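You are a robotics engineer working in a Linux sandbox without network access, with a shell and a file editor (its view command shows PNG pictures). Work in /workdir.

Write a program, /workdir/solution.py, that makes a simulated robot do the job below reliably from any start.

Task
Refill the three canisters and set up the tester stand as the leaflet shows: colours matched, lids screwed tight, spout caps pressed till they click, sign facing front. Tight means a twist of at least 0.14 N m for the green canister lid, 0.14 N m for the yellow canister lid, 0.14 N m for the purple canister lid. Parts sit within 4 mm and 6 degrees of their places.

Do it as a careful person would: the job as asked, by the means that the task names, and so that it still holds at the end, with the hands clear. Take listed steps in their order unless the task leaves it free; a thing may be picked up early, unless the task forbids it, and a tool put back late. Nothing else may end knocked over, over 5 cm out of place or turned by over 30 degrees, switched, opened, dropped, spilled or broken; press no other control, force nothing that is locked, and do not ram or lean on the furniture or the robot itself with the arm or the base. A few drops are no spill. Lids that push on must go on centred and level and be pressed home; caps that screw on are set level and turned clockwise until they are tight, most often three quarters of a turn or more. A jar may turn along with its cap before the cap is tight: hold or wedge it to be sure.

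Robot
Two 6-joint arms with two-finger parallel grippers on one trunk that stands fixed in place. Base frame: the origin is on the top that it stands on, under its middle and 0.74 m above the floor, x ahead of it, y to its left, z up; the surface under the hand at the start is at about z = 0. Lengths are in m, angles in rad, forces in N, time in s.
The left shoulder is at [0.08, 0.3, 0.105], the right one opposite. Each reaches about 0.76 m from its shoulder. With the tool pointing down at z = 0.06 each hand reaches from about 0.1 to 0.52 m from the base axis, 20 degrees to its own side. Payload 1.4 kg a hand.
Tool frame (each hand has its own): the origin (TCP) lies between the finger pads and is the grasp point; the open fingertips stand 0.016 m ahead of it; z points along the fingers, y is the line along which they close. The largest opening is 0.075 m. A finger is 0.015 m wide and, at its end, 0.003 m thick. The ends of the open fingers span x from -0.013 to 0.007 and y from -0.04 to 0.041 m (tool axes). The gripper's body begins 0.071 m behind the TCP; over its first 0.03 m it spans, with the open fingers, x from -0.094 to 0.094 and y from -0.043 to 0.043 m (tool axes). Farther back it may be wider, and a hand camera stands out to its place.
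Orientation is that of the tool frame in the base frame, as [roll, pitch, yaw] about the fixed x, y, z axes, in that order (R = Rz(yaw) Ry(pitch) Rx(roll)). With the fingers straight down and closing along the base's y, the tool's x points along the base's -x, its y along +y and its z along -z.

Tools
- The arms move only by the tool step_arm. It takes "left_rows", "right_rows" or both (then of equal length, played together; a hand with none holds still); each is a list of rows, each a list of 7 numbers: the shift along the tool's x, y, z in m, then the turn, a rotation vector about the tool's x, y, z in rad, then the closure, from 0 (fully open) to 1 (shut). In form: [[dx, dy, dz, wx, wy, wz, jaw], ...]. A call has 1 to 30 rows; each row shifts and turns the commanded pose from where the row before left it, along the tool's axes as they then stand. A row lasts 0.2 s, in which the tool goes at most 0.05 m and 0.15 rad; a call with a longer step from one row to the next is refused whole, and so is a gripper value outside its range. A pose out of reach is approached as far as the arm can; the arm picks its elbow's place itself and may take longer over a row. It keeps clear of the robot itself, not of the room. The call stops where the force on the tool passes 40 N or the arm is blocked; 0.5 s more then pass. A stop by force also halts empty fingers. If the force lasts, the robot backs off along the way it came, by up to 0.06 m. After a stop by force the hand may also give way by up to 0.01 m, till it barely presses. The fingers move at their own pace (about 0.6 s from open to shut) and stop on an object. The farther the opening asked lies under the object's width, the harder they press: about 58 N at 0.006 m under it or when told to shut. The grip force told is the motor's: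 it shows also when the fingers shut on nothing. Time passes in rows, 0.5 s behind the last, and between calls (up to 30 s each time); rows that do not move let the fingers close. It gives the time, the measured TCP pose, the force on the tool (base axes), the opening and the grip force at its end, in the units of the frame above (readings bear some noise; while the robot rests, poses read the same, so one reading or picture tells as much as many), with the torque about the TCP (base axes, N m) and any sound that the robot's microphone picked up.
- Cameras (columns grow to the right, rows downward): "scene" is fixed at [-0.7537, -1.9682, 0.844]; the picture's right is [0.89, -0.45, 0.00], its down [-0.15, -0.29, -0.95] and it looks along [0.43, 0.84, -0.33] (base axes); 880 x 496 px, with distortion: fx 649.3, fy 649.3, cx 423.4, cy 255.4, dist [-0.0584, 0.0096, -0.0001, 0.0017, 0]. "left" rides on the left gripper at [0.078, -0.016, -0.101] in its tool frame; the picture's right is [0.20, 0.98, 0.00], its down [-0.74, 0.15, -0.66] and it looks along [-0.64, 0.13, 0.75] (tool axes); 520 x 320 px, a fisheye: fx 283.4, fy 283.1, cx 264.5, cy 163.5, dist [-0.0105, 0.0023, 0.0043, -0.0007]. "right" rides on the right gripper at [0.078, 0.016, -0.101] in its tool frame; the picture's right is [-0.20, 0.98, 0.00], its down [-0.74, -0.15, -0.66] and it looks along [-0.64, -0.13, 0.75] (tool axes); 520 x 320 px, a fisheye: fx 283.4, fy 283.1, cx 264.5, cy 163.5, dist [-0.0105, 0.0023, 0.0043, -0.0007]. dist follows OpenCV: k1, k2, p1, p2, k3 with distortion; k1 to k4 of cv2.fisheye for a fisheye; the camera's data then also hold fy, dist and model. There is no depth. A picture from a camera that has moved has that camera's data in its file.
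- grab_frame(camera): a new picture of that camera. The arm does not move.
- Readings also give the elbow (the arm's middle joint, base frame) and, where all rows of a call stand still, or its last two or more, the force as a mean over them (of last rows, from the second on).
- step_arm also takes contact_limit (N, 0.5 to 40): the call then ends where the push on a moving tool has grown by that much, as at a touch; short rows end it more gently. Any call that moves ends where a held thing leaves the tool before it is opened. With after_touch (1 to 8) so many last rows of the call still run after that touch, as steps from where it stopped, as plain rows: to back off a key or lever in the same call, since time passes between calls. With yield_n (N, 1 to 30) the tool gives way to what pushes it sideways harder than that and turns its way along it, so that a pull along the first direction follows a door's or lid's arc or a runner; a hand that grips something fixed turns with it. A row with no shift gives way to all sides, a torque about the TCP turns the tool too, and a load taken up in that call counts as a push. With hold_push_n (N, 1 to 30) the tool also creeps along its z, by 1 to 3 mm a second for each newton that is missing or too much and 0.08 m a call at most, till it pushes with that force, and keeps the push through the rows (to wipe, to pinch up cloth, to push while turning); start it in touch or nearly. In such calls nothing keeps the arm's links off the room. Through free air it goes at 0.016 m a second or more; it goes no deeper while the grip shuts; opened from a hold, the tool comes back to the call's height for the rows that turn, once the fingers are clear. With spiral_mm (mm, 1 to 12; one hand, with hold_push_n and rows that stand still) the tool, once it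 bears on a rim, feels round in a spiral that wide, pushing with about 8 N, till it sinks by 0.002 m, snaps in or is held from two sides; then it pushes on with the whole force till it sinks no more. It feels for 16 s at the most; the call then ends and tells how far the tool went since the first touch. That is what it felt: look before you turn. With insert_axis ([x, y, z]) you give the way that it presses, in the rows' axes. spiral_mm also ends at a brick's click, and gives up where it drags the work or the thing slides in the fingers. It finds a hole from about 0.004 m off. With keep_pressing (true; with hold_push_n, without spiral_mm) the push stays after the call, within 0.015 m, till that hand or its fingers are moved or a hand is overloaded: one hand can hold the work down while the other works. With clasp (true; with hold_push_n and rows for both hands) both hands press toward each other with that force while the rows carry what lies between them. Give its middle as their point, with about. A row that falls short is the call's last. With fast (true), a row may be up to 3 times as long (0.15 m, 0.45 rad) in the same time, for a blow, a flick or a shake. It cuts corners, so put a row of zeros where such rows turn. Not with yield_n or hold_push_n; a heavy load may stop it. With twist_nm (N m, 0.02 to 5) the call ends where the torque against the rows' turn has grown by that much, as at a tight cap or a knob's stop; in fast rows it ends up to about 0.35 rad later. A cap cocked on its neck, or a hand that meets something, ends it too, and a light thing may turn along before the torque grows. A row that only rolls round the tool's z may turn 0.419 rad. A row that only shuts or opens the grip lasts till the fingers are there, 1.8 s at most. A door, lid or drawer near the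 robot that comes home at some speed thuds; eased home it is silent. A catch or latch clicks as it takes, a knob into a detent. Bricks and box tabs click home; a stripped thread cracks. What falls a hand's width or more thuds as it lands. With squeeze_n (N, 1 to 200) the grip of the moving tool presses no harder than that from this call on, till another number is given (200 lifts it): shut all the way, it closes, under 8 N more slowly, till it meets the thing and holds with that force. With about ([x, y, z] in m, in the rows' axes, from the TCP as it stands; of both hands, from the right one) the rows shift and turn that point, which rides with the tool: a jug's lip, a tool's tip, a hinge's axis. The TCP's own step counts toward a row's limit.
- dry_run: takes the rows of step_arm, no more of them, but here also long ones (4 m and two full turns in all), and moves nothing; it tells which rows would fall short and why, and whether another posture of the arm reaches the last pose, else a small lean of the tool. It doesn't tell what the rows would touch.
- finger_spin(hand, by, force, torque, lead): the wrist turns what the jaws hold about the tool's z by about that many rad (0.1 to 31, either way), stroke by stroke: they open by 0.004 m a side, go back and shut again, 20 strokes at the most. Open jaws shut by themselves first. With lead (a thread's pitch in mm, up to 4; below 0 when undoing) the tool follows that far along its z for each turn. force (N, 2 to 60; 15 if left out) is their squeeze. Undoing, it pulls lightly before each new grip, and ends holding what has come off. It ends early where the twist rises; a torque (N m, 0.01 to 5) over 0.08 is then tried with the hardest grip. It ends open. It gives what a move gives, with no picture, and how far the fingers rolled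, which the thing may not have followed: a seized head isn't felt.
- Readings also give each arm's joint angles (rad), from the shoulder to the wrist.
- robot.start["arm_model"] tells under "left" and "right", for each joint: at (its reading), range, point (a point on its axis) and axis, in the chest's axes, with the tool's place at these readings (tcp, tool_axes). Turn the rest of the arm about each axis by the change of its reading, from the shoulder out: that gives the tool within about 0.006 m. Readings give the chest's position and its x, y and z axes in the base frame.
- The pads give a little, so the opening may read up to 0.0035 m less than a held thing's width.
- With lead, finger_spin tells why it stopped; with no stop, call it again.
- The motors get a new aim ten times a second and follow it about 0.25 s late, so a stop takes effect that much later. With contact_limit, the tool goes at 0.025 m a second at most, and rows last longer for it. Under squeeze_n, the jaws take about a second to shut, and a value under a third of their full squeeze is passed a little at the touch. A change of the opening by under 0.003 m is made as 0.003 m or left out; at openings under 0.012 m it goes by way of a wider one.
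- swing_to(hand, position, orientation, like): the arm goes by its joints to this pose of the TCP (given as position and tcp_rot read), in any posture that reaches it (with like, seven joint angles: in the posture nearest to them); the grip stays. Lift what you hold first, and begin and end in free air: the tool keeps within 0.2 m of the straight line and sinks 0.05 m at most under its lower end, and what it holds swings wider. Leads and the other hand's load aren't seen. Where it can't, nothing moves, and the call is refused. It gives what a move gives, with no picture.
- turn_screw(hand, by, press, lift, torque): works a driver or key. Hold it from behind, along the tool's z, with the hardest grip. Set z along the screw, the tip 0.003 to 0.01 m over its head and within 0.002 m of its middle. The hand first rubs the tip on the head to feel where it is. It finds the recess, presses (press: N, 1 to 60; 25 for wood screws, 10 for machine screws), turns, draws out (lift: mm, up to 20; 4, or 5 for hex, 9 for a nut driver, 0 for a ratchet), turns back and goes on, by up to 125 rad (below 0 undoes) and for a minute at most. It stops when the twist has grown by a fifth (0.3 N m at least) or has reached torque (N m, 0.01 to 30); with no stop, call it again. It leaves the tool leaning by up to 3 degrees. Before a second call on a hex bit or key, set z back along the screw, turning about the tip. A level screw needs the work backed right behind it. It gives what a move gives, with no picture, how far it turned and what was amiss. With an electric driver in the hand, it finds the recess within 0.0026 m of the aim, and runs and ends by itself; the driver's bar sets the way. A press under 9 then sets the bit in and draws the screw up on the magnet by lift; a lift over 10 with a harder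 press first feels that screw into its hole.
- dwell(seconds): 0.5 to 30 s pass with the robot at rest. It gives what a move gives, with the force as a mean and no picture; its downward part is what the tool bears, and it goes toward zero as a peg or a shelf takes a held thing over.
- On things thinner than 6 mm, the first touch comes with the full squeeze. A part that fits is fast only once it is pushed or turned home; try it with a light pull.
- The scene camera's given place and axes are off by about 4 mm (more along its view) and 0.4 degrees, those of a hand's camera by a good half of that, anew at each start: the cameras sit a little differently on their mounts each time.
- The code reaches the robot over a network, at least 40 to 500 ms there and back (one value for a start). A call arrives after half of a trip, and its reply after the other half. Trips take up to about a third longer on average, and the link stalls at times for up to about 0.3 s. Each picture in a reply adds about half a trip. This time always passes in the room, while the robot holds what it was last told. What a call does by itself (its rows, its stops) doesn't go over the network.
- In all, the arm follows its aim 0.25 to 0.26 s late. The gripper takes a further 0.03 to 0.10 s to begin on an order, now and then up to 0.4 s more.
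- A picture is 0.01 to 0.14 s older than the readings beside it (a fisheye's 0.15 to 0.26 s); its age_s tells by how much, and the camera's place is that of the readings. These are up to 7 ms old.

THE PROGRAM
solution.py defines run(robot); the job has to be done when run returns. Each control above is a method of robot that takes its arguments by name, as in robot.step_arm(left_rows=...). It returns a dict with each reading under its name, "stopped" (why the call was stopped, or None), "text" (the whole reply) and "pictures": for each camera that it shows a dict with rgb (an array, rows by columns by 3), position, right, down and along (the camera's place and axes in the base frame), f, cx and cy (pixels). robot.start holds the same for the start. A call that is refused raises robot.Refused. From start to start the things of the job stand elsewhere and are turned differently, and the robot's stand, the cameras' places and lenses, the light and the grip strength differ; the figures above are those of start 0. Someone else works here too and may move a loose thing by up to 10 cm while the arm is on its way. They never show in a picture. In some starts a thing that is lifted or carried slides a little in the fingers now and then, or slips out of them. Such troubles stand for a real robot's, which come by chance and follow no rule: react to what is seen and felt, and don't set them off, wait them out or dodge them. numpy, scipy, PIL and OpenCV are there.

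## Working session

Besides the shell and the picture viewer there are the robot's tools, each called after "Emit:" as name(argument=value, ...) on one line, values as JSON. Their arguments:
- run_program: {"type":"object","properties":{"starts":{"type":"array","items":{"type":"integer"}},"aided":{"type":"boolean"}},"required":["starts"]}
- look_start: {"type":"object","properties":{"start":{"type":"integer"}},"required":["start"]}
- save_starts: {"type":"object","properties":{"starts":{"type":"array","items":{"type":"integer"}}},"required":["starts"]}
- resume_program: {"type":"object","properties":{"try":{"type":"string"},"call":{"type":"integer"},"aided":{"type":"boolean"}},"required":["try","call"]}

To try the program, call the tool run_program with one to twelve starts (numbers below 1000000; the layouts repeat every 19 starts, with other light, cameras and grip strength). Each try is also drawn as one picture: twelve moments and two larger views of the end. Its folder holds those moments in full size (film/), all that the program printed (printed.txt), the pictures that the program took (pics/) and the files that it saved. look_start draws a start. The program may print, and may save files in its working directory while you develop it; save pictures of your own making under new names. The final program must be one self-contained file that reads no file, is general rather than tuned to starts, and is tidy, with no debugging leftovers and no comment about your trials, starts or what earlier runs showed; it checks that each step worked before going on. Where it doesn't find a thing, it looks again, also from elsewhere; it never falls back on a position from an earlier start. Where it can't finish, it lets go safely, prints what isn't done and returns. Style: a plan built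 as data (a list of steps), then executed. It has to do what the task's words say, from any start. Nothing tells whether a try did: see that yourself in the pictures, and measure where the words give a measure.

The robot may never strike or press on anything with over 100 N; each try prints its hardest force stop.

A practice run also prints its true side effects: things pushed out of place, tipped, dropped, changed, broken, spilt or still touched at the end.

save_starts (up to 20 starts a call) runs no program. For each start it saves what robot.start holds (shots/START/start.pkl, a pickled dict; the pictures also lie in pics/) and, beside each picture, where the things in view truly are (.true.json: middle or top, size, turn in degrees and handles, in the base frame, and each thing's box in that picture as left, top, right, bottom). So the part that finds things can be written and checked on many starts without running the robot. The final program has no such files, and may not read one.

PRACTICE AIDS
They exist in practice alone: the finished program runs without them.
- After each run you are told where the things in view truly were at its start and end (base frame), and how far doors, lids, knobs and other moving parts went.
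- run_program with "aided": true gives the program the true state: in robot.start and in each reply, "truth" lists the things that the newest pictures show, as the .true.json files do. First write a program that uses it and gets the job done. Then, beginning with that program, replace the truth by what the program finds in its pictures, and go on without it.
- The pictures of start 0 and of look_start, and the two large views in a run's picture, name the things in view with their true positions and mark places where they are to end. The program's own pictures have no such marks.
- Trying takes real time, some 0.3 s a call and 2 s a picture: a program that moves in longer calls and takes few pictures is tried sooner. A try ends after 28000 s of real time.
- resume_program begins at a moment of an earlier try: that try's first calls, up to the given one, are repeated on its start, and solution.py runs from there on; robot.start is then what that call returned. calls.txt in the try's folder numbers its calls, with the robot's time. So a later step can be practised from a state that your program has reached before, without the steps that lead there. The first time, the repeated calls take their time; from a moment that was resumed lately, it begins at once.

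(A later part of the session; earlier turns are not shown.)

```bash
cd /workdir/dev; cat src/5_job.py
```

```text
# ---------------------------------------------------------------- the skills

# Postures to look from, but for the first joint: to the robot's middle, straight ahead, outwards and round the arm's foot.
INWARD, AHEAD = [-0.3, 1.45, 1.4, 1.2, 1.9], [-0.1, 1.55, 1.45, 1.57, 0]
OUTWARD, NEAR = [-0.3, 1.45, 1.4, 1.95, -1.9], [-0.6, 1.7, 1.45, 1.95, 1.3]
SURVEY = [[heading, *rest] for rest, headings in ((INWARD, (0.55, 0, -0.8)), (NEAR, (-1.0, 0.2)), (AHEAD, (0.6, 0, -0.6)),
                                                  (OUTWARD, (-0.4, 0.8))) for heading in headings]
SEARCH = [[heading, *rest] for rest in (AHEAD, INWARD, OUTWARD, NEAR) for heading in np.arange(-1.2, 1.3, 0.4)]
CLEAR_SIGHT = np.array([0, -0.3, 0.95])
TRIES = 4
HARDEST_GRIP = 58
STROKE_PRESSES = (10, 35, 35, 35, 35, 35, 35)
TIGHT_TWIST, SCREWED_DOWN = 0.22, 0.004
CAP_PRESSES = (4, 14, 22, 28, 33)
# The way of the sign's leading corner: across the slot, along it, over its floor, and how far the sign is tipped and rolled.
OVER_RAIL = (0.0025, -0.006, 0.014, 0.2, 0.1)
DRAG = [(0.0025, -0.006, 0.006, 0.2, 0.1), (-0.016, -0.05, 0.004, 0.2, 0.1), (0, -0.035, 0.003, 0.2, 0)]
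RUN_HOME = [DRAG[-1], (0, 0.018, 0.002, 0.2, 0), (0, 0.012, 0, 0.09, 0)]
LOWER = [RUN_HOME[-1], (0, 0.002, 0, 0, 0)]
LIGHT, FIRM = 2.5, 7
SKEW, UPRIGHT = 0.06, 0.05


class Job:
    def __init__(self, robot):
        self.link = Link(robot)
        self.arms = [Arm(self.link, side) for side in ("left", "right")]
        self.world = World(self.arms)
        self.planner = Planner(self.world)
        self.upset = False

    def photograph(self, arm):
        return Picture(self.link.call("grab_frame", camera=arm.side)["pictures"][arm.side], arm, self.arms)

    def look(self, arm):
        return self.world.observe(arm, self.photograph(arm))

    def park(self, arm):
        goal = TUCKED + [-0.1, 0, 0, 0, 0, 0]
        if length(arm.joints - goal) > 0.2:
            arm.travel(self.planner.route(arm, goal))

    def go(self, arm, joints):
        """Bring an arm to a posture, with the other one parked if it is anywhere near."""
        other = next(each for each in self.arms if each is not arm)
        if abs(other.tool[1, 3] - arm.true_tool(joints)[1, 3]) < 0.4:
            self.park(other)
        arm.travel(self.planner.route(arm, joints))

    def view_from(self, arm, joints):
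        """Look from a posture. Returns what was seen, or None if there is not known to be room for it."""
        if self.planner.clearances(arm, [np.array(joints)], arm.gap, ignore=self.arms).min() < 0.015:
            return None
        try:
            self.go(arm, np.array(joints))
        except NoRoute:
            return None
        return self.look(arm)

    def survey(self):
        for arm in self.arms:
            arm.travel(joint_path([arm.joints, arm.joints - [0, 0.25, 0, 0, 0, 0]])[1:])
        for arm in self.arms:
            views = SURVEY
            for _ in range(2):
                views = [view for view in views if self.view_from(arm, view) is None]
            self.park(arm)
        for part in self.world.parts:
            self.find(part)

    def find(self, part):
        """Unless it is known where the part is, look from view after view, first towards where it was lost."""
        def remoteness(view):
            sight = apply(inverse(view[0].true_tool(np.array(view[1])) @ view[0].mount), part.lost_at * [1, 1, 0])
            return length(sight / length(sight) - CLEAR_SIGHT) + length(sight)

        views = list(itertools.product(self.arms, SEARCH))
        while part.place is None:
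            if not views:
                raise Trouble(f"the {part.name} is nowhere to be seen")
            views.sort(key=remoteness)
            self.view_from(*views.pop(0))

    def approach(self, part, reach):
        """Bring the open fingers round the part, looking on the way down."""
        arm, planned = reach.arm, part.position
        relative = inverse(part.frame) @ reach.tool
        arm.jaw = 1 - reach.gap / OPEN_GAP
        self.go(arm, arm.solve(shifted(reach.tool, UP * reach.hover), -0.1))
        for above in (reach.hover, 0):
            if part not in self.look(arm) and above and not part.support:
                self.world.forget(part)
            if part.place is None or length(part.position - planned) > 0.02:
                raise Trouble(f"the {part.name} is not where it was")
            tool = part.frame @ relative
            if above:
                arm.move([shifted(tool, UP * above * 0.6), shifted(tool, UP * 0.003)])
            arm.steer(tool, 0.0025)

    def grip(self, arm, part, squeeze):
        arm.set_gap(0, squeeze_n=squeeze)
        if not arm.grips(part):
            raise Trouble(f"the fingers missed the {part.name}")

    def take(self, part, reach):
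        arm, grip = reach.arm, GRIPS[part.kind]
        self.planner.tried.append(reach.tool)
        self.approach(part, reach)
        self.grip(arm, part, grip.squeeze)
        held = inverse(arm.tool) @ part.pose
        middle = apply(held, UP * grip.height)
        square = np.cross(held[:3, 2], held[:3, 2] * [1, 0, 1])
        self.world.put(part, shifted(turned(held, square, middle), -middle * [0, 1, 0]), IN_HAND, holder=arm)
        arm.load, part.handled, self.link.snapped = part, True, False
        arm.rise(reach.hover)
        self.check_load(arm)

    def check_load(self, arm):
        """See that the part is still in the fingers, and where."""
        if not arm.grips(arm.load):
            raise Trouble(f"the {arm.load.name} has slipped")
        picture = self.photograph(arm)
        if arm.load not in self.world.observe(arm, picture):
            self.world.refit_load(arm, picture)

    def insert(self, arm, part, seat, yaw):
        """Line the held part up over the seat's mouth by sight and lower it till it touches."""
        def tool(height):
            return seat.pose(height) @ yaw @ inverse(part.place)

        for _ in range(TRIES):
            for above in (0.007, 0.004):
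                self.check_load(arm)
                arm.steer(tool(seat.mouth + above), 0.001, above - 0.0015)
            arm.move([tool(seat.released - 0.003)], contact_limit=10)
            self.look(arm)
            if not seat.has_taken(part):
                arm.press([tool(seat.released)], FIRM)
                self.look(arm)
            if seat.has_taken(part):
                return
            arm.press([tool(seat.entry)], 0)
            self.world.doubt(part, IN_HAND)
        raise Trouble(f"the {part.name} does not go into its place")

    def square_up(self, arm, sign, seat):
        """Press the sign askew on the rail's top, which tells how it sits in the fingers."""
        def tool(above):
            return seat.pose(seat.mouth + above) @ pose(axes=turn(UP * SKEW)) @ inverse(sign.place)

        arm.press([tool(0.02)], 0)
        self.check_load(arm)
        arm.steer(tool(0.012), 0.0015)
        arm.move([tool(-0.005)])
        for force in (FIRM, LIGHT):
            arm.press([tool(0)], force)
        rest = inverse(seat.pose()) @ sign.pose
        rest = turned(rest, turn_vector(rest[:3, :3]) * [-1, 0, 0], apply(rest, UP * GRIPS["sign"].height))
        rest[2, 3] = seat.mouth
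        sign.place = inverse(arm.tool) @ seat.pose() @ rest
        arm.press([tool(0.01)], 0)

    def slot_in(self, arm, sign, seat):
        """Drag one corner of the sign till it drops into the slot, run it to the slot's end and lower the other."""
        end = np.sign(arm.tool[1, 0])
        corner = np.array([0, end * SIGN_END, 0])

        def tool(across, along, height, tip, roll):
            tipped = turned(np.eye(4), [-end * tip, -roll, 0], corner)
            return seat.pose() @ pose([across, end * along, height]) @ tipped @ inverse(sign.place)

        def follow(way, force):
            arm.press([tool(*row) for leg in zip(way, way[1:]) for row in np.linspace(*leg, 5)], force)

        def is_in(point):
            x, _, z = apply(inverse(seat.pose()) @ sign.pose, point)
            return abs(x) < 0.0045 and z < 0.007

        for _ in range(TRIES):
            self.square_up(arm, sign, seat)
            arm.press([shifted(tool(*OVER_RAIL), UP * 0.012)], 0)
            for above in (0.005, 0):
                self.look(arm)
                arm.steer(shifted(tool(*OVER_RAIL), UP * above), 0.0012)
            arm.move([shifted(tool(*DRAG[0]), -UP * 0.003)])
            follow(DRAG, LIGHT)
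            if is_in(corner):
                follow(RUN_HOME, LIGHT)
                follow(LOWER, FIRM)
                arm.press([tool(0, 0, 0, 0, 0)], LIGHT)
                self.look(arm)
                if is_in(corner) and is_in(-corner) and seat.height(sign) < 0.005:
                    return
            arm.press([shifted(arm.tool, UP * 0.02)], 0)
        raise Trouble("the sign does not go into its slot")

    def let_go(self, arm, part, seat):
        """Open the fingers, rise, and see that the part has stayed."""
        if part.kind == "sign" and seat.support:
            self.world.put(part, seat.pose(), IN_SLOT, support=seat.support)
        else:
            self.world.put(part, seat.pose() if seat.released else part.pose, SET_DOWN, support=seat.support)
        arm.load = None
        arm.set_gap(GRIPS[part.kind].leaving)
        self.look(arm)
        arm.rise(hover_over(part))
        if part not in self.look(arm) and not part.hidden:
            self.world.forget(part)
        elif not seat.has_taken(part):
            part.support = None

    def put_down(self, part, seats):
        """Leave the held part at the first of these seats that its arm reaches."""
        arm = part.holder
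        for seat in seats:
            reach = self.planner.to_leave(arm, part, part.place, seat, strict=False)
            if reach.tool is not None:
                yaw = inverse(seat.release()) @ reach.tool @ part.place
                self.go(arm, arm.solve(shifted(reach.tool, UP * reach.hover), -0.1))
                if part.kind == "sign" and seat.support:
                    self.slot_in(arm, part, seat)
                else:
                    self.insert(arm, part, seat, yaw)
                return self.let_go(arm, part, seat)
        raise Trouble(f"there is nowhere to put the {part.name}")

    def place(self, part):
        """Bring a part to its seat, by way of the bench if one grip will not do."""
        self.find(self.world.stand)
        for _ in range(2 * TRIES):
            self.find(part)
            if part.support:
                return
            seat = part.seat
            if not part.holder:
                reach, seat = self.planner.to_right(part) if part.fallen else self.planner.first_leg(part, seat)
                self.take(part, reach)
            self.put_down(part, [seat] + self.planner.free_spots(part))
        raise Trouble(f"the {part.name} does not get to its place")

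    def screw(self, lid):
        """Turn the lid stroke by stroke. Pressing on it keeps the canister from turning along."""
        self.place(lid)
        arm, tools, entry = self.planner.stroke(lid)
        relative = [pose(-lid.position) @ tool for tool in tools]

        def around(indices):
            return [pose(lid.position) @ relative[i] for i in indices]

        self.approach(lid, Reach(0, arm, tools[entry], hover_over(lid), OPEN_GAP))
        at, last = entry, len(tools) - 1
        for force in STROKE_PRESSES:
            arm.press(around(range(at, -1, -1)), 0)
            self.look(arm)
            arm.steer(*around([0]), 0.002)
            self.grip(arm, lid, HARDEST_GRIP)
            arm.press(around([0]), force)
            twists = []
            for at in range(2 - last % 2, last + 1, 2):
                arm.press(around([at - 1, at]), force)
                twists.append(arm.read("wrist_torque")[2])
            arm.press(around([last]), 0)
            arm.set_gap(OPEN_GAP)
            self.world.doubt(lid, SET_DOWN)
            self.look(arm)
            if np.mean(twists[-4:]) > TIGHT_TWIST:
                arm.press(around(range(last, entry - 1, -1)), 0)
                arm.rise(hover_over(lid))
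                if lid not in self.look(arm) or lid.seat.height(lid) > -SCREWED_DOWN:
                    raise Trouble(f"the {lid.name} is hard to turn but not down")
                return
        raise Trouble(f"the {lid.name} does not get tight")

    def press(self, cap):
        """Unless the cap has snapped in already, press on it with the shut fingertips till it does."""
        self.place(cap)
        lid = cap.support
        if self.link.snapped:
            return
        cap.place = cap.seat.release()
        reach = self.planner.to_touch(cap, lambda lean: presses_on(cap, lean), 0.02, 0)
        arm, relative = reach.arm, pose(-lid.position) @ reach.tool
        arm.jaw = 1.0
        self.go(arm, arm.solve(shifted(reach.tool, UP * reach.hover), -0.1))
        for above in (0.008, 0.005):
            self.look(arm)
            arm.steer(pose(lid.position + UP * above) @ relative, 0.0015)
        tool = pose(lid.position) @ relative
        for force in CAP_PRESSES:
            if not self.link.snapped:
                arm.press([tool], force)
        arm.press([tool, shifted(tool, UP * reach.hover)], 0)
        if not self.link.snapped:
            if not self.world.is_capped(arm, self.photograph(arm), lid):
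                self.world.forget(cap)
            raise Trouble(f"the {cap.name} does not click")

    def straighten(self, sign):
        """The slot leaves the sign some play: pinch it upright if it has tipped."""
        seat, grip = sign.seat, GRIPS["sign"]
        for _ in range(TRIES):
            self.place(sign)
            if lean_of(inverse(seat.pose()) @ sign.pose) < UPRIGHT:
                return
            reach = self.planner.to_touch(sign, lambda lean: grips_on(sign, seat.pose(), lean), hover_over(sign), grip.leaving)
            self.approach(sign, reach)
            self.grip(reach.arm, sign, grip.squeeze)
            self.let_go(reach.arm, sign, seat)
        raise Trouble("the sign does not stay upright")

    def recover(self):
        """After a mishap, give up what is no longer held and raise the hands."""
        self.link.call("dwell", seconds=0.5)
        for arm in self.arms:
            if arm.load and not arm.grips(arm.load):
                self.world.forget(arm.load)
                arm.load = None
            if not arm.load and arm.jaw == 1:
                arm.set_gap(OPEN_GAP)
            if arm.tool[2, 3] < 0.17 or arm.joints[2] < LEAST_BEND:
                arm.play([arm.told])
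                arm.rise(0.06)
        self.upset = False

    def free_hands(self):
        """Set down whatever is still held."""
        for arm in self.arms:
            if arm.load:
                self.put_down(arm.load, self.planner.free_spots(arm.load))

    def stand_back(self):
        for arm in self.arms:
            self.park(arm)

    def attempt(self, action, *arguments):
        """Carry out an action, trying again after each mishap. Returns whether it worked."""
        for _ in range(TRIES):
            try:
                if self.upset:
                    self.recover()
                action(self, *arguments)
                return True
            except Trouble as trouble:
                self.upset = True
                print(f"Mishap: {trouble}")
        return False

    def execute(self, plan):
        """Work through the steps. Once one fails, the later ones of its colour are left out."""
        given_up = set()
        for action, kind, colour in plan:
            part = self.world.part(kind, colour)
            if colour in given_up or not self.attempt(action, part):
                print(f"Not done: {action.__name__} the {part.name}")
                given_up.add(colour)
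                self.attempt(Job.free_hands)
        self.attempt(Job.stand_back)


# ---------------------------------------------------------------- the job, in the leaflet's order

PLAN = ([(Job.place, kind, colour) for kind in ("canister", "roll") for colour in COLOURS]
        + [(action, "lid", colour) for colour in COLOURS for action in (Job.place, Job.screw)]
        + [(action, "cap", colour) for colour in COLOURS for action in (Job.place, Job.press)]
        + [(action, "sign", "red") for action in (Job.place, Job.straighten)])


def run(robot):
    job = Job(robot)
    job.attempt(Job.survey)
    job.execute(PLAN)
```

```bash
cd /workdir/dev; cat src/3_vision.py
```

```text
# ---------------------------------------------------------------- pictures

Outline = namedtuple("Outline", "points pixels normals shades")
Fit = namedtuple("Fit", "twist information evidence share count")
# How many pixels away edges are sought in each round of a fit. None first shifts the outline as a whole.
WIDE, NARROW = (None, 6, 4, 2.5, 2), (2.5, 2)


class Picture:
    """A hand camera's picture, with a map of each shade and of what the robot itself hides."""

    def __init__(self, data, arm, arms):
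        self.data = data
        self.links = np.vstack([balls for each in arms for balls in each.link_balls(each.joints)])
        self.links[:, :3] = apply(inverse(arm.camera), self.links[:, :3])
        self.image = cv2.GaussianBlur(data["rgb"].astype(np.float32), (0, 0), 0.6)
        self.size = np.array(self.image.shape[1::-1])
        self.blocked = np.zeros(self.size[::-1], bool)
        logs = np.log(self.image + 12)
        tint = logs[..., 1] - (logs[..., 0] + logs[..., 2]) / 2
        bench = (tint > 0.08) & (tint < 0.25)
        if bench.mean() > 0.03:
            logs += np.log([122, 147, 133], dtype=np.float32) - np.median(logs[bench], axis=0)
        red, green, blue = logs.transpose(2, 0, 1)
        self.shades = {
            "green": np.minimum(green - red - 0.19, green - blue - 0.1) / 0.22,
            "yellow": (np.minimum(red, green) - blue - 3 * np.maximum(0, red - green - 0.3)) / 0.4,
            "purple": np.minimum(blue - green, 2.5 * (red - green + 0.12)) / 0.25,
            "red": (red - green - 0.15 - 1.5 * np.maximum(0, np.abs(green - blue) - 0.15)) / 0.25,
            "light": 3 * (red - 4.6) - 8 * np.minimum(np.abs(green - red), 0.2), "dark": 3 * (4.9 - green), "any": np.ones_like(red)}
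        self.bench = (np.abs(green - red - 0.186) < 0.07) & (np.abs(green - blue - 0.1) < 0.06) & (green > 4.3)
        if not arm.mount_checked and arm.gap > OPEN_GAP - 0.001:
            self.check_mount(arm)
        self.blocked = self.finger_mask(arm)

    def project(self, points):
        data = self.data
        radius = np.hypot(points[..., 0], points[..., 1]) + 1e-12
        angle = np.arctan2(radius, points[..., 2])
        scale = angle * np.polyval([*data["dist"][::-1], 1], angle ** 2) / radius
        return points[..., :2] * scale[..., None] * [data["f"], data["fy"]] + [data["cx"], data["cy"]]

    def rays(self, pixels):
        data = self.data
        flat = (pixels - np.array([data["cx"], data["cy"]])) / [data["f"], data["fy"]]
        bent = np.linalg.norm(flat, axis=1) + 1e-12
        angle = bent / np.polyval([*data["dist"][::-1], 1], bent ** 2)
        return np.c_[flat * (np.sin(angle) / bent)[:, None], np.cos(angle)]

    def check_mount(self, arm):
        """Correct the camera's place on the hand by where it sees the open fingers."""
        fit = self.fit(Part("fingers"), inverse(arm.mount), np.diag(np.repeat([0.0025, 0.003], 3) ** 2), [])
        if fit and fit.share > 0.85:
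            arm.mount, arm.mount_checked = inverse(twist_pose(fit.twist)) @ arm.mount, True

    def finger_mask(self, arm):
        mask = np.zeros(self.size[::-1], np.uint8)
        for side in (-1, 1):
            sections = self.project(apply(inverse(arm.mount), finger_points(arm.gap, side))).reshape(-1, 4, 2)
            for pair in zip(sections, sections[1:]):
                cv2.fillConvexPoly(mask, cv2.convexHull(np.vstack(pair).astype(np.int32)), 1)
        mask[int(0.84 * self.size[1]):] = 1
        return cv2.dilate(mask, cv2.getStructuringElement(cv2.MORPH_ELLIPSE, (9, 9))) > 0

    def shows(self, pixels):
        inside = ((pixels > 3) & (pixels < self.size - 4)).all(1)
        inside[inside] = ~self.blocked[pixels[inside, 1].astype(int), pixels[inside, 0].astype(int)]
        return inside

    def shade_at(self, shades, pixels):
        """Each row of pixels read in its own shade's map."""
        pixels = pixels.astype(np.float32)
        values = np.zeros(pixels.shape[:2], np.float32)
        for shade in set(shades):
            rows = shades == shade
            values[rows] = cv2.remap(self.shades[shade], pixels[rows], None, cv2.INTER_LINEAR, borderMode=cv2.BORDER_REPLICATE)
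        return values

    def outline(self, part, view, others):
        """The part's visible edges if it stood at the pose `view` in the camera frame."""
        eye = inverse(view)[:3, 3]
        pieces = [sample_edge(edge, eye) for edge in part.shape.edges]
        points, along, inward = (np.vstack(column) for column in zip(*pieces))
        shades = np.repeat([part.colour if e.shade == "own" else e.shade for e in part.shape.edges], [len(p[0]) for p in pieces])
        seen = apply(view, points)
        pixels = self.project(seen)
        along, inward = (self.project(apply(view, points + 1e-4 * way)) - pixels for way in (along, inward))
        normals = along[:, ::-1] * [1, -1] / (np.linalg.norm(along, axis=1)[:, None] + 1e-12)
        breadth = (normals * inward).sum(1) * np.linalg.norm(seen, axis=1) / (1e-4 * self.data["f"])
        keep = self.shows(pixels) & (np.abs(breadth) > 0.12)
        nearest = np.clip(seen @ self.links[:, :3].T / (seen ** 2).sum(1)[:, None], 0, 1)[..., None] * seen[:, None]
        keep &= (np.linalg.norm(nearest - self.links[:, :3], axis=2) > self.links[:, 3]).all(1)
        for solid in part.shape.solids:
            keep[keep] = ~hides(solid, eye, points[keep], -0.0005)
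        for other, other_view in others:
            into = inverse(other_view)
            for solid in other.shape.solids:
                keep[keep] = ~hides(solid, into[:3, 3], apply(into, seen[keep]), 0.002)
        return Outline(points[keep], pixels[keep], -np.sign(breadth[keep])[:, None] * normals[keep], shades[keep])

    def best_shift(self, outline, reach):
        """The shift in the picture that lays the outline best on its shades."""
        pixels, normals, shades = (column[::1 + len(outline.pixels) // 150] for column in outline[1:])
        steps = np.linspace(-reach, reach, 2 * min(int(reach / 1.5) + 1, 15) + 1)
        shifts = np.array(list(itertools.product(steps, steps)))
        inner, outer = (np.clip(self.shade_at(shades, (pixels + way * normals)[:, None] + shifts), 0.2, 1.2) for way in (-1.8, 2.2))
        weights = np.where(np.isin(shades, ("light", "dark")), 0.5, 1)
        return shifts[np.argmax(weights @ (inner - outer) * (1 - 0.1 * (shifts ** 2).sum(1) / reach ** 2))]

    def find_edges(self, outline, reach):
        """How far along its normal each point's edge lies, and whether one was found."""
        offsets = np.arange(-reach - 2, reach + 2.01, 0.5)
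        pixels = (outline.pixels[:, None] + offsets[:, None] * outline.normals[:, None]).astype(np.float32)
        profile = cv2.remap(self.image, pixels, None, cv2.INTER_CUBIC, borderMode=cv2.BORDER_REPLICATE)
        profile[outline.shades == "red"] @= np.array([[1, 0, 0], [-1, 0, 0], [0, 0, 0]], np.float32)
        slope = np.linalg.norm(profile[:, 5:-3] - profile[:, 3:-5], axis=2)
        shade = self.shade_at(outline.shades, pixels)
        inner, outer = shade[:, :-8], shade[:, 8:]
        fitting = np.where(np.isin(outline.shades, ("light", "dark"))[:, None], inner > outer + 0.15, inner > 0.7)
        peak = np.pad((slope[:, 1:-1] >= slope[:, :-2]) & (slope[:, 1:-1] > slope[:, 2:]), ((0, 0), (1, 1)))
        offsets = offsets[4:-4]
        merit = (fitting & peak & (slope > 5)) * np.minimum(slope, 25) * np.exp(-0.5 * (offsets / (0.6 * reach)) ** 2)
        rows, best = np.arange(len(merit)), np.clip(merit.argmax(1), 1, len(offsets) - 2)
        before, top, after = (slope[rows, best + i] for i in (-1, 0, 1))
        fine = np.clip(0.5 * (before - after) / np.minimum(before - 2 * top + after, -1e-6), -0.5, 0.5)
        return offsets[best] + 0.5 * fine, merit[rows, best] > 0

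    def pixel_rates(self, points, view):
        """How the points' pixels move with a twist of the part."""
        pixels = self.project(apply(view, points))
        moves = [np.eye(3)[i] for i in range(3)] + [np.cross(np.eye(3)[i], points) for i in range(3)]
        return np.stack([(self.project(apply(view, points + 1e-5 * move)) - pixels) / 1e-5 for move in moves], -1)

    def fit(self, part, view, spread, others, reaches=WIDE):
        """Fit the part's outline, starting from `view` with that covariance. None if out of sight."""
        prior, twist = np.linalg.inv(spread), np.zeros(6)
        grain = max(1.0, 0.2 / length(apply(view, UP * part.shape.colour_z)))
        for reach in reaches:
            now = view @ twist_pose(twist)
            outline = self.outline(part, now, others)
            if len(outline.points) < 16:
                return None
            rates = self.pixel_rates(outline.points, now)
            if reach is None:
                doubt = np.sqrt(np.einsum("nai,ij,naj->na", rates, spread, rates).max(1).mean())
                misses = outline.normals @ self.best_shift(outline, np.clip(3 * doubt, 4, 45))
                found, scales, noise = np.ones(len(misses), bool), [100], 10.0
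            else:
                misses, found = self.find_edges(outline, np.round(reach * grain))
                scales, noise = grain * np.maximum(reach * 0.6 ** np.arange(5), 0.5), grain
            rates = np.einsum("na,nai->ni", outline.normals, rates)
            misses = misses + rates @ twist
            for scale in scales:
                weights = found / (1 + ((misses - rates @ twist) / scale) ** 2) / noise ** 2
                information, evidence = (rates.T * weights) @ rates, rates.T @ (weights * misses)
                twist = np.linalg.solve(information + prior, evidence)
        agree = found & (np.abs(misses - rates @ twist) < 0.8 * grain)
        return Fit(twist, information, evidence, agree.mean(), int(agree.sum()))

    def patches(self, colour):
        """The pixels of each sizeable patch of a colour."""
        mask = ((self.shades[colour] > 0.9) & ~self.blocked).astype(np.uint8)
        count, labels, stats, _ = cv2.connectedComponentsWithStats(cv2.morphologyEx(mask, cv2.MORPH_CLOSE, np.ones((3, 3))))
        return [np.argwhere(labels == i)[:, ::-1] for i in range(1, count) if stats[i, cv2.CC_STAT_AREA] > 90]

    def covers(self, part, view, pixels):
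        """The share of the pixels that the part would cover."""
        into = inverse(view)
        far = apply(into, self.rays(pixels[::1 + len(pixels) // 150]))
        return np.any([hides(solid, into[:3, 3], far, 0.002) for solid in part.shape.solids], axis=0).mean()


# ---------------------------------------------------------------- what is known of the bench

ON_BENCH = (0.03, 0.03, 0.0003, 0.001, 0.001, 0.2)
ON_SIDE = (0.03, 0.03, 0.002, 0.04, 0.04, 0.2)
SET_DOWN = (0.002, 0.002, 0.002, 0.02, 0.02, 0.02)
IN_SLOT = (0.0004, 0.0005, 0.001, 0.005, 0.06, 0.003)
IN_HAND = (0.0015, 0.0005, 0.001, 0.01, 0.04, 0.015)
CELL = 0.01
GRID = np.stack(np.meshgrid(np.arange(0, 0.72, CELL), np.arange(-1, 1.1, CELL), [0.0], indexing="ij"), -1)[:, :, 0]
LEAFLET_X, LEAFLET_SLOPE = 0.47, 0.33
FIT_NOISE = np.diag(np.repeat([0.00025, 0.003], 3) ** 2)


def resting_spread(place):
    return ON_SIDE if lean_of(place) > 1 else ON_BENCH


class World:
    """The parts' poses and the arms' errors, with one covariance over them all."""

    def __init__(self, arms):
        self.arms = arms
        self.stand, self.sign, self.block = Part("stand"), Part("sign", "red"), Part("block")
        self.parts = [self.stand] + [Part(k, c) for k in ("lid", "canister", "roll", "cap") for c in COLOURS] + [self.sign]
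        self.sign.seat = Seat(self.stand, pose([SLOT_X, 0, PLATE_Z]), 0.06, RAIL_Z - PLATE_Z, 0)
        for colour in COLOURS:
            canister, roll, lid, cap = (self.part(kind, colour) for kind in ("canister", "roll", "lid", "cap"))
            canister.seat = Seat(self.stand, pose([0, RING_Y[colour], PLATE_Z]), 0.039, RING_Z - PLATE_Z, 0)
            roll.seat = Seat(canister, pose(UP * 0.004), 0.111, 0.096, 0.036)
            lid.seat = Seat(canister, pose(UP * 0.0915), 0.0235, 0.0085, 0)
            cap.seat = Seat(lid, pose(UP * 0.017), 0.021, 0.006, 0.001)
        size = 0
        for owner, count in [(arm, len(ERROR_SPREAD)) for arm in arms] + [(part, 6) for part in self.parts]:
            owner.states, size = slice(size, size + count), size + count
        self.covariance = np.diag(np.r_[ERROR_SPREAD, ERROR_SPREAD, np.zeros(6 * len(self.parts))] ** 2)
        self.votes = np.zeros(GRID.shape[:2])

    def part(self, kind, colour=None):
        return next(p for p in self.parts if p.kind == kind and colour in (None, p.colour))

    def known(self):
        return [part for part in self.parts + [self.block] if part.place is not None]

    def put(self, part, place, spread, holder=None, support=None):
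        """Take the part to be at this place, whatever was thought before."""
        part.place, part.holder, part.support = place, holder, support
        self.covariance[part.states, :] = self.covariance[:, part.states] = 0
        self.doubt(part, spread)

    def doubt(self, part, spread):
        """Add doubt about a part's pose, along the base's axes or, while it is held, along the tool's at the pads."""
        into = adjoint(inverse(part.place) @ pose(PAD if part.holder else part.position))
        self.covariance[part.states, part.states] += into * np.square(spread) @ into.T

    def forget(self, part):
        part.lost_at, part.missed = part.position, True
        part.place = part.holder = part.support = None

    def account_for_motion(self, arm):
        """The play in a joint is drawn anew as the joint moves."""
        kept = np.exp(-np.abs(arm.joints - arm.seen_at) / 0.03 - 0.05)
        index = np.arange(arm.states.start, arm.states.stop)[PLAY]
        arm.errors[PLAY] *= kept
        arm.seen_at = arm.joints
        self.covariance[index, :] *= kept[:, None]
        self.covariance[:, index] *= kept
        self.covariance[index, index] += PLAY_SPREAD ** 2 * (1 - kept ** 2)
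        self.covariance[arm.states, arm.states] += np.diag((0.01 * ERROR_SPREAD) ** 2)

    def sensitivity(self, arm, part):
        """How the states change the part's pose as that arm's camera sees it."""
        matrix = np.zeros((6, len(self.covariance)))
        if not part.holder:
            matrix[:, arm.states] = -adjoint(inverse(part.pose)) @ arm.error_twists()
        matrix[:, part.states] = np.eye(6)
        return matrix

    def in_the_way(self, arm, part, view):
        """The other parts that may hide this one, each with its pose in the camera frame."""
        if part is self.sign and not part.handled:
            self.block.place = shifted(part.pose, -UP * BLOCK_SLOT_Z)
        into, result = inverse(arm.camera), []
        sight = apply(view, UP * part.shape.height / 2)
        for other in self.known():
            other_view = into @ other.pose
            middle = apply(other_view, UP * other.shape.height / 2)
            aside = length(middle - sight * np.clip(middle @ sight / (sight @ sight), 0, 1))
            if other is not part and aside < sum(0.16 if p.kind == "stand" else 0.08 for p in (part, other)):
                result.append((other, other_view))
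        return result

    def try_fit(self, arm, picture, part):
        view = inverse(arm.camera) @ part.pose
        if length(view[:3, 3]) > 0.62:
            return None
        matrix = self.sensitivity(arm, part)
        spread = matrix @ self.covariance @ matrix.T + FIT_NOISE
        others = self.in_the_way(arm, part, view)
        fits = [picture.fit(part, view, 2 * spread, others, reaches) for reaches in [WIDE] + [NARROW] * bool(part.holder)]
        rated = [(fit, fit.twist @ np.linalg.solve(spread, fit.twist)) for fit in fits if fit]
        fit, surprise = max(rated, key=lambda pair: pair[0].share - 0.01 * pair[1], default=(None, 0))
        return fit if surprise < 40 else None

    def update(self, arm, part, fit):
        matrix = self.sensitivity(arm, part)
        cross = self.covariance @ matrix.T
        gain = cross @ np.linalg.inv(np.eye(6) + fit.information @ (matrix @ cross + FIT_NOISE))
        change = gain @ fit.evidence
        self.covariance -= gain @ fit.information @ cross.T
        self.covariance = (self.covariance + self.covariance.T) / 2
        for each in self.arms:
            each.errors += change[each.states]
        for each in self.parts:
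            if each.place is not None:
                each.place = each.place @ twist_pose(change[each.states])

    def observe(self, arm, picture):
        """Learn from a picture. Returns the parts that it shows where they were expected, or newly."""
        self.account_for_motion(arm)
        self.map_bench(arm, picture)
        seen = []
        for part in self.parts:
            if part.place is not None and part.holder in (None, arm) and not part.hidden:
                fit = self.try_fit(arm, picture, part)
                if fit and fit.share > 0.5 and fit.count >= 16:
                    self.update(arm, part, fit)
                    seen.append(part)
        seen += self.find_seated(arm, picture)
        seen += self.discover(arm, picture, seen)
        if self.sign in seen and not self.sign.holder and not self.sign.support:
            self.block.place = shifted(self.sign.pose, -UP * BLOCK_SLOT_Z)
            self.read_sign(arm, picture)
        return seen

    def map_bench(self, arm, picture):
        """Vote on which cells of the grid are bare bench."""
        camera = arm.camera
        cells = np.linalg.norm(GRID - camera[:3, 3], axis=2) < 1.7 * camera[2, 3]
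        pixels = picture.project(apply(inverse(camera), GRID[cells]))
        shown = picture.shows(pixels)
        cells[cells] = shown
        self.votes[cells] += picture.bench[tuple(pixels[shown, ::-1].T.astype(int))] - 0.4

    def guesses(self, arm, picture, part, colour, patch):
        """Where the part might stand if this patch of colour belongs to it."""
        camera = arm.camera
        rays = picture.rays(patch) @ camera[:3, :3].T
        if rays[:, 2].max() > -0.25:
            return []
        spots = camera[:3, 3] + rays * ((part.shape.colour_z - camera[2, 3]) / rays[:, 2:])
        middle = spots.mean(0) * [1, 1, 0]
        if not 0.02 < middle[0] < 0.66 or np.ptp(spots, axis=0).max() > (0.22 if part.kind != "cap" else 0.07):
            return []
        if part.place is None and middle[0] < LEAFLET_X:
            part.lost_at = middle
        if part.kind == "stand":
            return [pose(middle, turn(UP * yaw)) @ pose([0, -RING_Y[colour], 0]) for yaw in (0, -0.2, 0.2)]
        if part.kind == "sign":
            (x, y), sides, angle = cv2.minAreaRect(spots[:, :2].astype(np.float32))
            yaw = (np.radians(angle) + np.pi / 2 * (sides[0] > sides[1]) + np.pi / 2) % np.pi - np.pi / 2
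            return [pose([x, y, BLOCK_SLOT_Z], turn(UP * yaw))] if max(sides) > 0.125 else []
        if part.kind in ("lid", "cap"):
            return [pose(middle)]
        towards = (camera[:3, 3] - middle) * [1, 1, 0]
        middle = middle - 0.3 * part.shape.width * towards / length(towards)
        may_lie = part.missed and part.place is None
        return [pose(middle)] + [part.lying(middle, heading) for heading in HEADINGS[::2] if may_lie]

    def discover(self, arm, picture, seen):
        """Explain patches of colour by loose parts that were not found where expected."""
        found = []
        for colour in COLOURS + ("red",):
            for patch in picture.patches(colour):
                into = inverse(arm.camera)
                shown = [p for p in self.known() if p in seen + found or p.holder or p.support or p is self.stand]
                if any(picture.covers(p, into @ p.pose, patch) > 0.5 for p in shown if p.colour in (colour, None)):
                    continue
                options = [p for p in self.parts if p not in shown and (p.colour == colour or p is self.stand and colour in COLOURS)]
                trials = [self.try_guess(arm, picture, part, guess, patch)
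                          for part in options for guess in self.guesses(arm, picture, part, colour, patch)]
                trials = [trial for trial in trials if trial]
                if trials:
                    _, part, guess, fit = max(trials, key=lambda trial: trial[0])
                    self.put(part, guess, resting_spread(guess))
                    self.update(arm, part, fit)
                    found.append(part)
        return found

    def find_seated(self, arm, picture):
        """Lost parts that the picture shows at their seats."""
        found = []
        for part in self.parts:
            if part.place is None and part.handled and part.kind in ("canister", "lid", "sign"):
                if self.refit(arm, picture, part, [part.seat.pose()], SET_DOWN):
                    part.support = part.seat.support if part.seat.has_taken(part) else None
                    found.append(part)
        return found

    def try_place(self, arm, picture, part, place, spread):
        """How the part would fit the picture if it were at that place."""
        kept = part.place, self.covariance.copy()
        self.put(part, place, spread, part.holder, part.support)
        fit = self.try_fit(arm, picture, part)
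        part.place, self.covariance = kept
        return fit

    def try_guess(self, arm, picture, part, guess, patch):
        fit = self.try_place(arm, picture, part, guess, resting_spread(guess))
        if fit and fit.share > 0.5:
            shift, swing = fit.twist.reshape(2, 3) @ guess[:3, :3].T
            guess = shifted(turned(guess, swing * UP, guess[:3, 3]), shift * [1, 1, 0])
            fit = self.try_place(arm, picture, part, guess, resting_spread(guess))
        if fit and fit.share > (0.7 if part.place is None else 0.78) and fit.count >= (250 if part is self.stand else 32):
            cover = picture.covers(part, inverse(arm.camera) @ guess @ twist_pose(fit.twist), patch)
            if cover > 0.9:
                return fit.share * cover, part, guess, fit
        return None

    def refit(self, arm, picture, part, places, spread):
        """Take the part to be at whichever of these places fits the picture best. Returns whether any does."""
        trials = [(self.try_place(arm, picture, part, place, spread), place) for place in places]
        trials = [(fit, place) for fit, place in trials if fit and fit.share > 0.6 and fit.count >= 24]
        if trials:
            fit, place = max(trials, key=lambda trial: trial[0].share)
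            self.put(part, place, spread, part.holder, part.support)
            self.update(arm, part, fit)
        return bool(trials)

    def refit_load(self, arm, picture):
        """Find the held part again after it has slid or swung between the pads."""
        slides = itertools.product((0, -0.004, 0.004), (0, 0.004, 0.008, 0.012, -0.004), (0, -0.1, 0.1, -0.2, 0.2))
        places = [shifted(turned(arm.load.place, [0, swing, 0], PAD), [x, 0, z]) for x, z, swing in slides]
        return self.refit(arm, picture, arm.load, places, IN_HAND)

    def is_capped(self, arm, picture, lid):
        """Whether the lid's own colour covers the dark hole of its spout."""
        hole = [[x, y, lid.shape.height] for x, y in itertools.product(np.linspace(-0.005, 0.005, 5), repeat=2)]
        pixels = picture.project(apply(inverse(arm.camera) @ lid.pose, hole))
        return (picture.shade_at(np.array([lid.colour]), pixels[None]) > 0.7).mean() > 0.9

    def read_sign(self, arm, picture):
        """The back of the sign is plain red: turn its frame round if the front looks so, or the back does not."""
        view = inverse(arm.camera) @ self.sign.pose
        eye = inverse(view)[:3, 3]
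        pixels = picture.project(apply(view, list(itertools.product([0], np.linspace(-0.06, 0.06, 13), (0.02, 0.027, 0.034)))))
        if abs(eye[0]) > 0.3 * length(eye) and picture.shows(pixels).all():
            plain = (picture.shade_at(np.array(["red"]), pixels[None]) > 0.8).mean() > 0.7
            if plain != (eye[0] > 0):
                self.put(self.sign, self.sign.pose @ pose(axes=turn(UP * np.pi)), (0.002, 0.002, 0.0003, 0.01, 0.01, 0.02))
```

```bash
cd /workdir/dev; cat harness.py full.py t9.py fin.py st.py tr.sh; cat /workdir/solution.py; ls ../runs | tail -20
```

```text
import sys,os,pickle,time,traceback,shutil,glob,inspect
from dbg import *
S.Link.__getstate__=lambda s:{**s.__dict__,'robot':None,'reading':{k:v for k,v in s.reading.items() if k!='pictures'}}
KLOG=[];N=[0];LOG=[];TRUTH={}
def caller():
    return '/'.join(f.function for f in inspect.stack()[2:9][::-1] if f.filename.endswith('sol.py') and f.function not in('call','play','wrap'))[-22:]
_call=S.Link.call
def call(self,name,**kw):
    N[0]+=1
    r=_call(self,name,**kw)
    if 'truth' in r: TRUTH.clear();TRUTH.update({t['name']:t for t in r['truth']})
    LOG.append((N[0],name,kw,{k:v for k,v in r.items() if k!='pictures'},None))
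    if name!='grab_frame':
        for a in JOB[0].arms:
            if kw.get('hand')==a.side or a.side+'_rows' in kw or name=='dwell':
                if not r['stopped']: KLOG.append((N[0],a.side,a.joints,a.solve(a.base_error()@a.aim@S.twist_pose(a.errors[S.TOOL]),-1),a.errors.copy(),a.read('contact_force'),a.read('wrist_torque'),a.chain(a.joints)))
                o={k:(np.round(v,3).tolist() if isinstance(v,list) else v) for k,v in kw.items() if not k.endswith('_rows') and k!='hand'}
                extra=' '.join(l for l in r['text'].split('\n') if not l.startswith(('left_','right_','chest','time','left joints','right joints')))
                print(f"#{N[0]} {caller()} {name if name!='step_arm' else len(kw[a.side+'_rows'])} {o or ''} {a.side[0]} p{np.round(a.tool[:3,3]*1e3,1)} F{np.round(a.read('contact_force'),0)} M{a.read('wrist_torque')} g{a.gap*1e3:.1f}/{a.read('grip_force')} {extra[:260]}".replace('  ',' '))
    return r
S.Link.call=call
_obs=S.World.observe;FOCUS=[None];JOB=[None]
def observe(self,arm,pic):
    os.makedirs('snap',exist_ok=True);pickle.dump((self,arm,pic.data,dict(TRUTH)),open(f'snap/{N[0]:04d}.pkl','wb'))
    c0=arm.camera;seen=_obs(self,arm,pic);D=S.inverse(c0)@arm.camera
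    os.makedirs('ov',exist_ok=True);cv2.imwrite(f'ov/{N[0]:04d}.jpg',draw(self,arm,pic,seen,1.5)[...,::-1])
    f=FOCUS[0];msg=''
    if f is not None and f.place is not None:
        seat=f.seat
        def rel(P):
            R=S.inverse(seat.pose())@P;return f"{np.round(R[:3,3]*1e3,1)} tilt{np.degrees(R[:2,2]).round(1)}"
        if seat.support.place is not None and S.length(seat.pose()[:2,3]-f.position[:2])<.03: msg+=' seat'+rel(f.pose)
        if f.holder: msg+=f" held{np.round(S.apply(f.place,S.UP*S.GRIPS[f.kind].height)*1e3,1)}"
        t=TRUTH.get(tname(f))
        if t: msg+=f" true{t['centre']} tilt{t['tilt']}"
    print(f"#{N[0]} look {arm.side[0]} d{S.length(D[:3,3])*1e3:.1f}/{np.degrees(S.length(S.turn_vector(D[:3,:3]))):.2f} [{' '.join((p.colour or ' ')[0]+p.kind[:3] for p in seen)}]{msg}".replace('  ',' '))
    return seen
S.World.observe=observe
_rf=S.World.refit
def refit(self,arm,pic,part,places,spread):
    a=part.place;r=_rf(self,arm,pic,part,places,spread)
    if r and a is not None:
        D=part.place@S.inverse(a);print('   REFIT',part.name,'shift',((S.apply(D,S.PAD)-S.PAD if part.holder else part.place[:3,3]-a[:3,3])*1e3).round(1),'turn',np.degrees(S.turn_vector(D[:3,:3])).round(1))
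        os.makedirs('ov',exist_ok=True);cv2.imwrite(f'ov/{N[0]:04d}.jpg',draw(self,arm,pic,[part],1.5)[...,::-1])
    else: print('   REFIT',part.name,r)
    return r
S.World.refit=refit
def save(job):
    pickle.dump((job,N[0]),open(f'ck{N[0]:04d}.pkl','wb'))
def load(robot,fn):
    job,N[0]=pickle.load(open(fn,'rb'));job.link.robot=robot;job.link.snapped=getattr(job.link,'snapped',False);job.upset=getattr(job,'upset',False);job.planner=S.Planner(job.world)
    upgrade(job.world)
    for a in job.arms: a.limits[2,0]=S.LEAST_BEND
    job.link.reading.update({k:v for k,v in robot.start.items() if k!='pictures'});JOB[0]=job;return job
def new(robot):
    JOB[0]=S.Job(robot);shutil.copy('/workdir/dev/sol.py','sol_used.py');return JOB[0]
_T=S.Trouble.__init__
TR=[]
def _ti(self,*a): Exception.__init__(self,*a);print('!! TROUBLE',*a);TR.append(f'{N[0]}:{a[0][-45:]}')
S.Trouble.__init__=_ti
_att=S.Job.attempt
STOP=[True]
def attempt(self,action,*args):
    save(self);print(f'== {action.__name__} {[a.name for a in args]} after call {N[0]} t={self.link.reading["time"]:.0f}')
    FOCUS[0]=args[0] if args else None
    ok=_att(self,action,*args)
    if not ok and STOP[0]: save(self);raise RuntimeError('step failed')
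    return ok
S.Job.attempt=attempt
def step(job,name,*args): job.attempt(getattr(S.Job,name),*([job.world.part(*args)] if args else []))
def rest(job,name,kind,colour):
    job.execute(S.PLAN[[(a.__name__,k,c) for a,k,c in S.PLAN].index((name,kind,colour)):])
def full(robot):
    job=new(robot);job.attempt(S.Job.survey);job.execute(S.PLAN);save(job)
def guard(f):
    def run(robot):
        out=sys.stdout;sys.stdout=open('trace.txt','w',buffering=1)
        try: f(robot);msg='ok'
        except Exception: print(traceback.format_exc()[-700:]);msg=traceback.format_exc()[-80:]
        sys.stdout=out;pickle.dump(LOG,open('log.pkl','wb'));pickle.dump(KLOG,open('klog.pkl','wb'));print(msg,N[0],TR[:6])
    return run
def auto(robot,*runs):
    """load the checkpoint whose time matches the resumed moment"""
    for r in runs:
        for fn in sorted(glob.glob(f'/workdir/runs/{r}/ck*.pkl')):
            j=pickle.load(open(fn,'rb'))[0]
            if abs(j.link.reading['time']-robot.start['time'])<1.2 and S.length(np.array(j.link.reading['left_position'])-robot.start['left_position'])<.003:
                print('loaded',fn);return load(robot,fn)
    raise RuntimeError('no checkpoint')
import sys;sys.path.insert(0,'/workdir/dev')
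from harness import *
run=guard(full)
from dbg import *
import glob
j=pickle.load(open(sorted(glob.glob('/workdir/runs/039_start31/ck*.pkl'))[-1],'rb'))[0];W=j.world;upgrade(W);P=S.Planner(W);p=W.part('roll','green')
print('stand',W.stand.position,'roll',p.position,p.pose[:3,2])
names=['bench','wall','ahead','pole','own']+[q.name for q in W.known() if q is not p for _ in q.shape.solids]
for lean in S.LEANS:
  for a in W.arms:
    for k,t in enumerate(S.grips_on(p,p.pose,lean)):
        q=[a.solve(S.shifted(t,S.UP*h),.07) for h in (0,.03,.06)]
        if any(x is None for x in q): continue
        r=P.clearances(a,q,.058,ignore=[p,*W.arms]);print(round(np.degrees(lean)),a.side,k,round(a.strain(q[0]),1),{n:round(float(v),3) for n,v in zip(names,r) if v<.008})
bare=W.votes>0;print(bare[S.GRID[:,0,0]>=S.LEAFLET_X].sum(0)[65:115])
"""final truth of aided runs: fin.py RUNPREFIX"""
from dbg import *
import sys,glob
for d in sorted(glob.glob(f'/workdir/runs/{sys.argv[1]}*')):
    L=pickle.load(open(d+'/log.pkl','rb'));T={}
    for l in L:
        for t in l[3].get('truth',[]):T[t['name']]=t
    s=T['tester sign'];print(d[-11:],len(L),'sign',s['centre'],s['yaw'],s['tilt'],'caps',[(T[f'{c} spout cap']['centre'][2]) for c in S.COLOURS],'lids',[(T[f'{c} canister lid']['centre'][2],T[f'{c} canister lid']['tilt']) for c in S.COLOURS],'rolls',[T[f'{c} banded wipes roll']['centre'][2] for c in S.COLOURS])
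"""retry statistics: st.py RUNPREFIX..."""
import sys,glob,re,collections
C=collections.defaultdict(list)
for p in sys.argv[1:]:
  for f in sorted(glob.glob(f'/workdir/runs/{p}*/trace.txt')):
    kind=None;n=0;rows=[]
    for l in open(f):
        m=re.match(r"== (\w+) \[(.*)\]",l)
        if m:
            kind=m[1]+' '+(m[2].strip("'").split(' ')[-1]);C[kind].append([f.split('/')[-2],0])
        elif ('insert/move' in l and 'contact_limit' in l) or 'square_up/move' in l or 'screw/grip' in l or 'traighten/grip' in l: C[kind][-1][1]+=1
for k,v in C.items(): print(k,sorted(collections.Counter(x[1] for x in v).items()),[x for x in v if x[1]>(4 if 'screw' in k else 2)])
#!/bin/bash
# tr.sh RUN from to : compact trace
awk -v a=$2 -v b=$3 '/^#/{n=substr($1,2)+0} n>=a&&n<=b' /workdir/runs/$1/trace.txt | grep -vE "/travel|^Mishap" | sed -E 's/#([0-9]+) [a-z_\/]*\/([a-z_]+\/[a-z_]+) /#\1 \2 /; s/ M\[[^]]*\]//; s/stops so far.*N //; s/head pan[^]]*\]//' | cut -c1-${4:-160}
import sys;sys.path.insert(0,'/workdir/dev')
from harness import *
def f(robot):
    job=auto(robot,'038_start31');job.world.part('roll','green').missed=True;step(job,'place','roll','green')
run=guard(f)
028_start26
029_start27
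030_start21
031_start21
032_start21
033_start21
034_start21
035_start26
036_start21
037_start39
037_start47
038_start29
038_start31
038_start32
038_start33
038_start34
038_start35
038_start36
038_start37
039_start31
```

```bash
cd /workdir/runs; grep -H "TROUBLE" */trace.txt | cut -c1-140 | grep -v "no clear route" | head -70; for d in 0[23]*; do echo -n "$d:$(grep -c 'take/.*grip' $d/trace.txt 2>/dev/null) "; done
```

```text
017_start0/trace.txt:!! TROUBLE the green canister has slipped
017_start0/trace.txt:!! TROUBLE the green canister has slipped
017_start0/trace.txt:!! TROUBLE the green canister has slipped
017_start0/trace.txt:!! TROUBLE the green canister has slipped
017_start7/trace.txt:!! TROUBLE no way to bring the yellow canister to its place
017_start7/trace.txt:!! TROUBLE no way to bring the yellow canister to its place
017_start7/trace.txt:!! TROUBLE no way to bring the yellow canister to its place
017_start7/trace.txt:!! TROUBLE no way to bring the yellow canister to its place
019_start5/trace.txt:!! TROUBLE the left arm was stopped in row 1 (left hand): the force on the tool passed its limit at 42 N (the readings 
019_start5/trace.txt:!! TROUBLE the yellow cap does not click
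019_start5/trace.txt:!! TROUBLE the yellow cap does not click
019_start5/trace.txt:!! TROUBLE the yellow cap does not click
025_start11/trace.txt:!! TROUBLE there is nowhere to put the purple lid
025_start11/trace.txt:!! TROUBLE there is nowhere to put the purple lid
025_start11/trace.txt:!! TROUBLE there is nowhere to put the purple lid
025_start11/trace.txt:!! TROUBLE there is nowhere to put the purple lid
025_start18/trace.txt:!! TROUBLE the purple canister does not go into its place
025_start18/trace.txt:!! TROUBLE the green roll does not go into its place
025_start2/trace.txt:!! TROUBLE the purple roll is not where it was
025_start2/trace.txt:!! TROUBLE the purple roll is not where it was
025_start2/trace.txt:!! TROUBLE the purple roll is not where it was
025_start2/trace.txt:!! TROUBLE the purple roll is not where it was
025_start4/trace.txt:!! TROUBLE there is nowhere to put the purple lid
025_start4/trace.txt:!! TROUBLE there is nowhere to put the purple lid
025_start4/trace.txt:!! TROUBLE there is nowhere to put the purple lid
025_start4/trace.txt:!! TROUBLE there is nowhere to put the purple lid
025_start7/trace.txt:!! TROUBLE the purple canister is not where it was
025_start8/trace.txt:!! TROUBLE there is nowhere to put the purple lid
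025_start8/trace.txt:!! TROUBLE there is nowhere to put the purple lid
025_start8/trace.txt:!! TROUBLE there is nowhere to put the purple lid
025_start8/trace.txt:!! TROUBLE there is nowhere to put the purple lid
026_start19/trace.txt:!! TROUBLE the green roll is not where it was
026_start21/trace.txt:!! TROUBLE the left arm cannot reach there
026_start27/trace.txt:!! TROUBLE the yellow lid is not where it was
026_start27/trace.txt:!! TROUBLE the yellow lid is not where it was
026_start30/trace.txt:!! TROUBLE the left arm was stopped in row 1 (left hand): the held thing left the tool; the commanded pose is now the 
026_start30/trace.txt:!! TROUBLE the right arm was stopped in row 2 (right hand): the held thing left the tool; the commanded pose is now th
038_start31/trace.txt:!! TROUBLE the left arm cannot reach there
038_start31/trace.txt:!! TROUBLE the right arm was stopped in row 14 (right hand): the held thing left the tool; the commanded pose is now t
038_start31/trace.txt:!! TROUBLE the green roll is nowhere to be seen
038_start31/trace.txt:!! TROUBLE the green roll is nowhere to be seen
038_start31/trace.txt:!! TROUBLE the green roll is nowhere to be seen
038_start32/trace.txt:!! TROUBLE the left arm cannot reach there
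038_start32/trace.txt:!! TROUBLE the green roll is not where it was
038_start32/trace.txt:!! TROUBLE the left arm was stopped in row 1 (left hand): the force on the tool passed its limit at 91 N (the readings
038_start32/trace.txt:!! TROUBLE the green roll is not where it was
038_start32/trace.txt:!! TROUBLE the green roll is not where it was
038_start33/trace.txt:!! TROUBLE the yellow lid is not where it was
038_start33/trace.txt:!! TROUBLE the yellow cap does not go into its place
038_start33/trace.txt:!! TROUBLE the yellow cap does not go into its place
038_start33/trace.txt:!! TROUBLE the yellow cap does not go into its place
038_start33/trace.txt:!! TROUBLE the yellow cap does not go into its place
038_start34/trace.txt:!! TROUBLE the left arm cannot reach there
038_start34/trace.txt:!! TROUBLE the left arm was stopped in row 2 (left hand): the held thing left the tool; the commanded pose is now the 
038_start34/trace.txt:!! TROUBLE the left arm was stopped in row 2 (left hand): the held thing left the tool; the commanded pose is now the 
038_start36/trace.txt:!! TROUBLE the left arm cannot reach there
038_start36/trace.txt:!! TROUBLE the purple lid has slipped
038_start36/trace.txt:!! TROUBLE the purple cap has slipped
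038_start37/trace.txt:!! TROUBLE the green canister is not where it was
038_start37/trace.txt:!! TROUBLE the green canister is not where it was
038_start37/trace.txt:!! TROUBLE the left arm cannot reach there
039_start31/trace.txt:!! TROUBLE no way to stand the green roll up
039_start31/trace.txt:!! TROUBLE no way to stand the green roll up
039_start31/trace.txt:!! TROUBLE no way to stand the green roll up
039_start31/trace.txt:!! TROUBLE no way to stand the green roll up
020_start5:0 021_start5:4 022_start5:0 023_start5:1 024_start5:0 025_start11:9 025_start18:13 025_start2:6 025_start3:14 025_start4:9 025_start6:14 025_start7:13 025_start8:9 026_start19:14 026_start21:14 026_start23:14 026_start26:13 026_start27:14 026_start30:16 027_start26:1 028_start26:1 029_start27:1 030_start21:1 031_start21:1 032_start21:1 033_start21:1 034_start21:1 035_start26:1 036_start21:1 037_start39: 037_start47: 038_start29:13 038_start31:4 038_start32:3 038_start33:12 038_start34:17 038_start35:13 038_start36:16 038_start37:13 039_start31:0 
```

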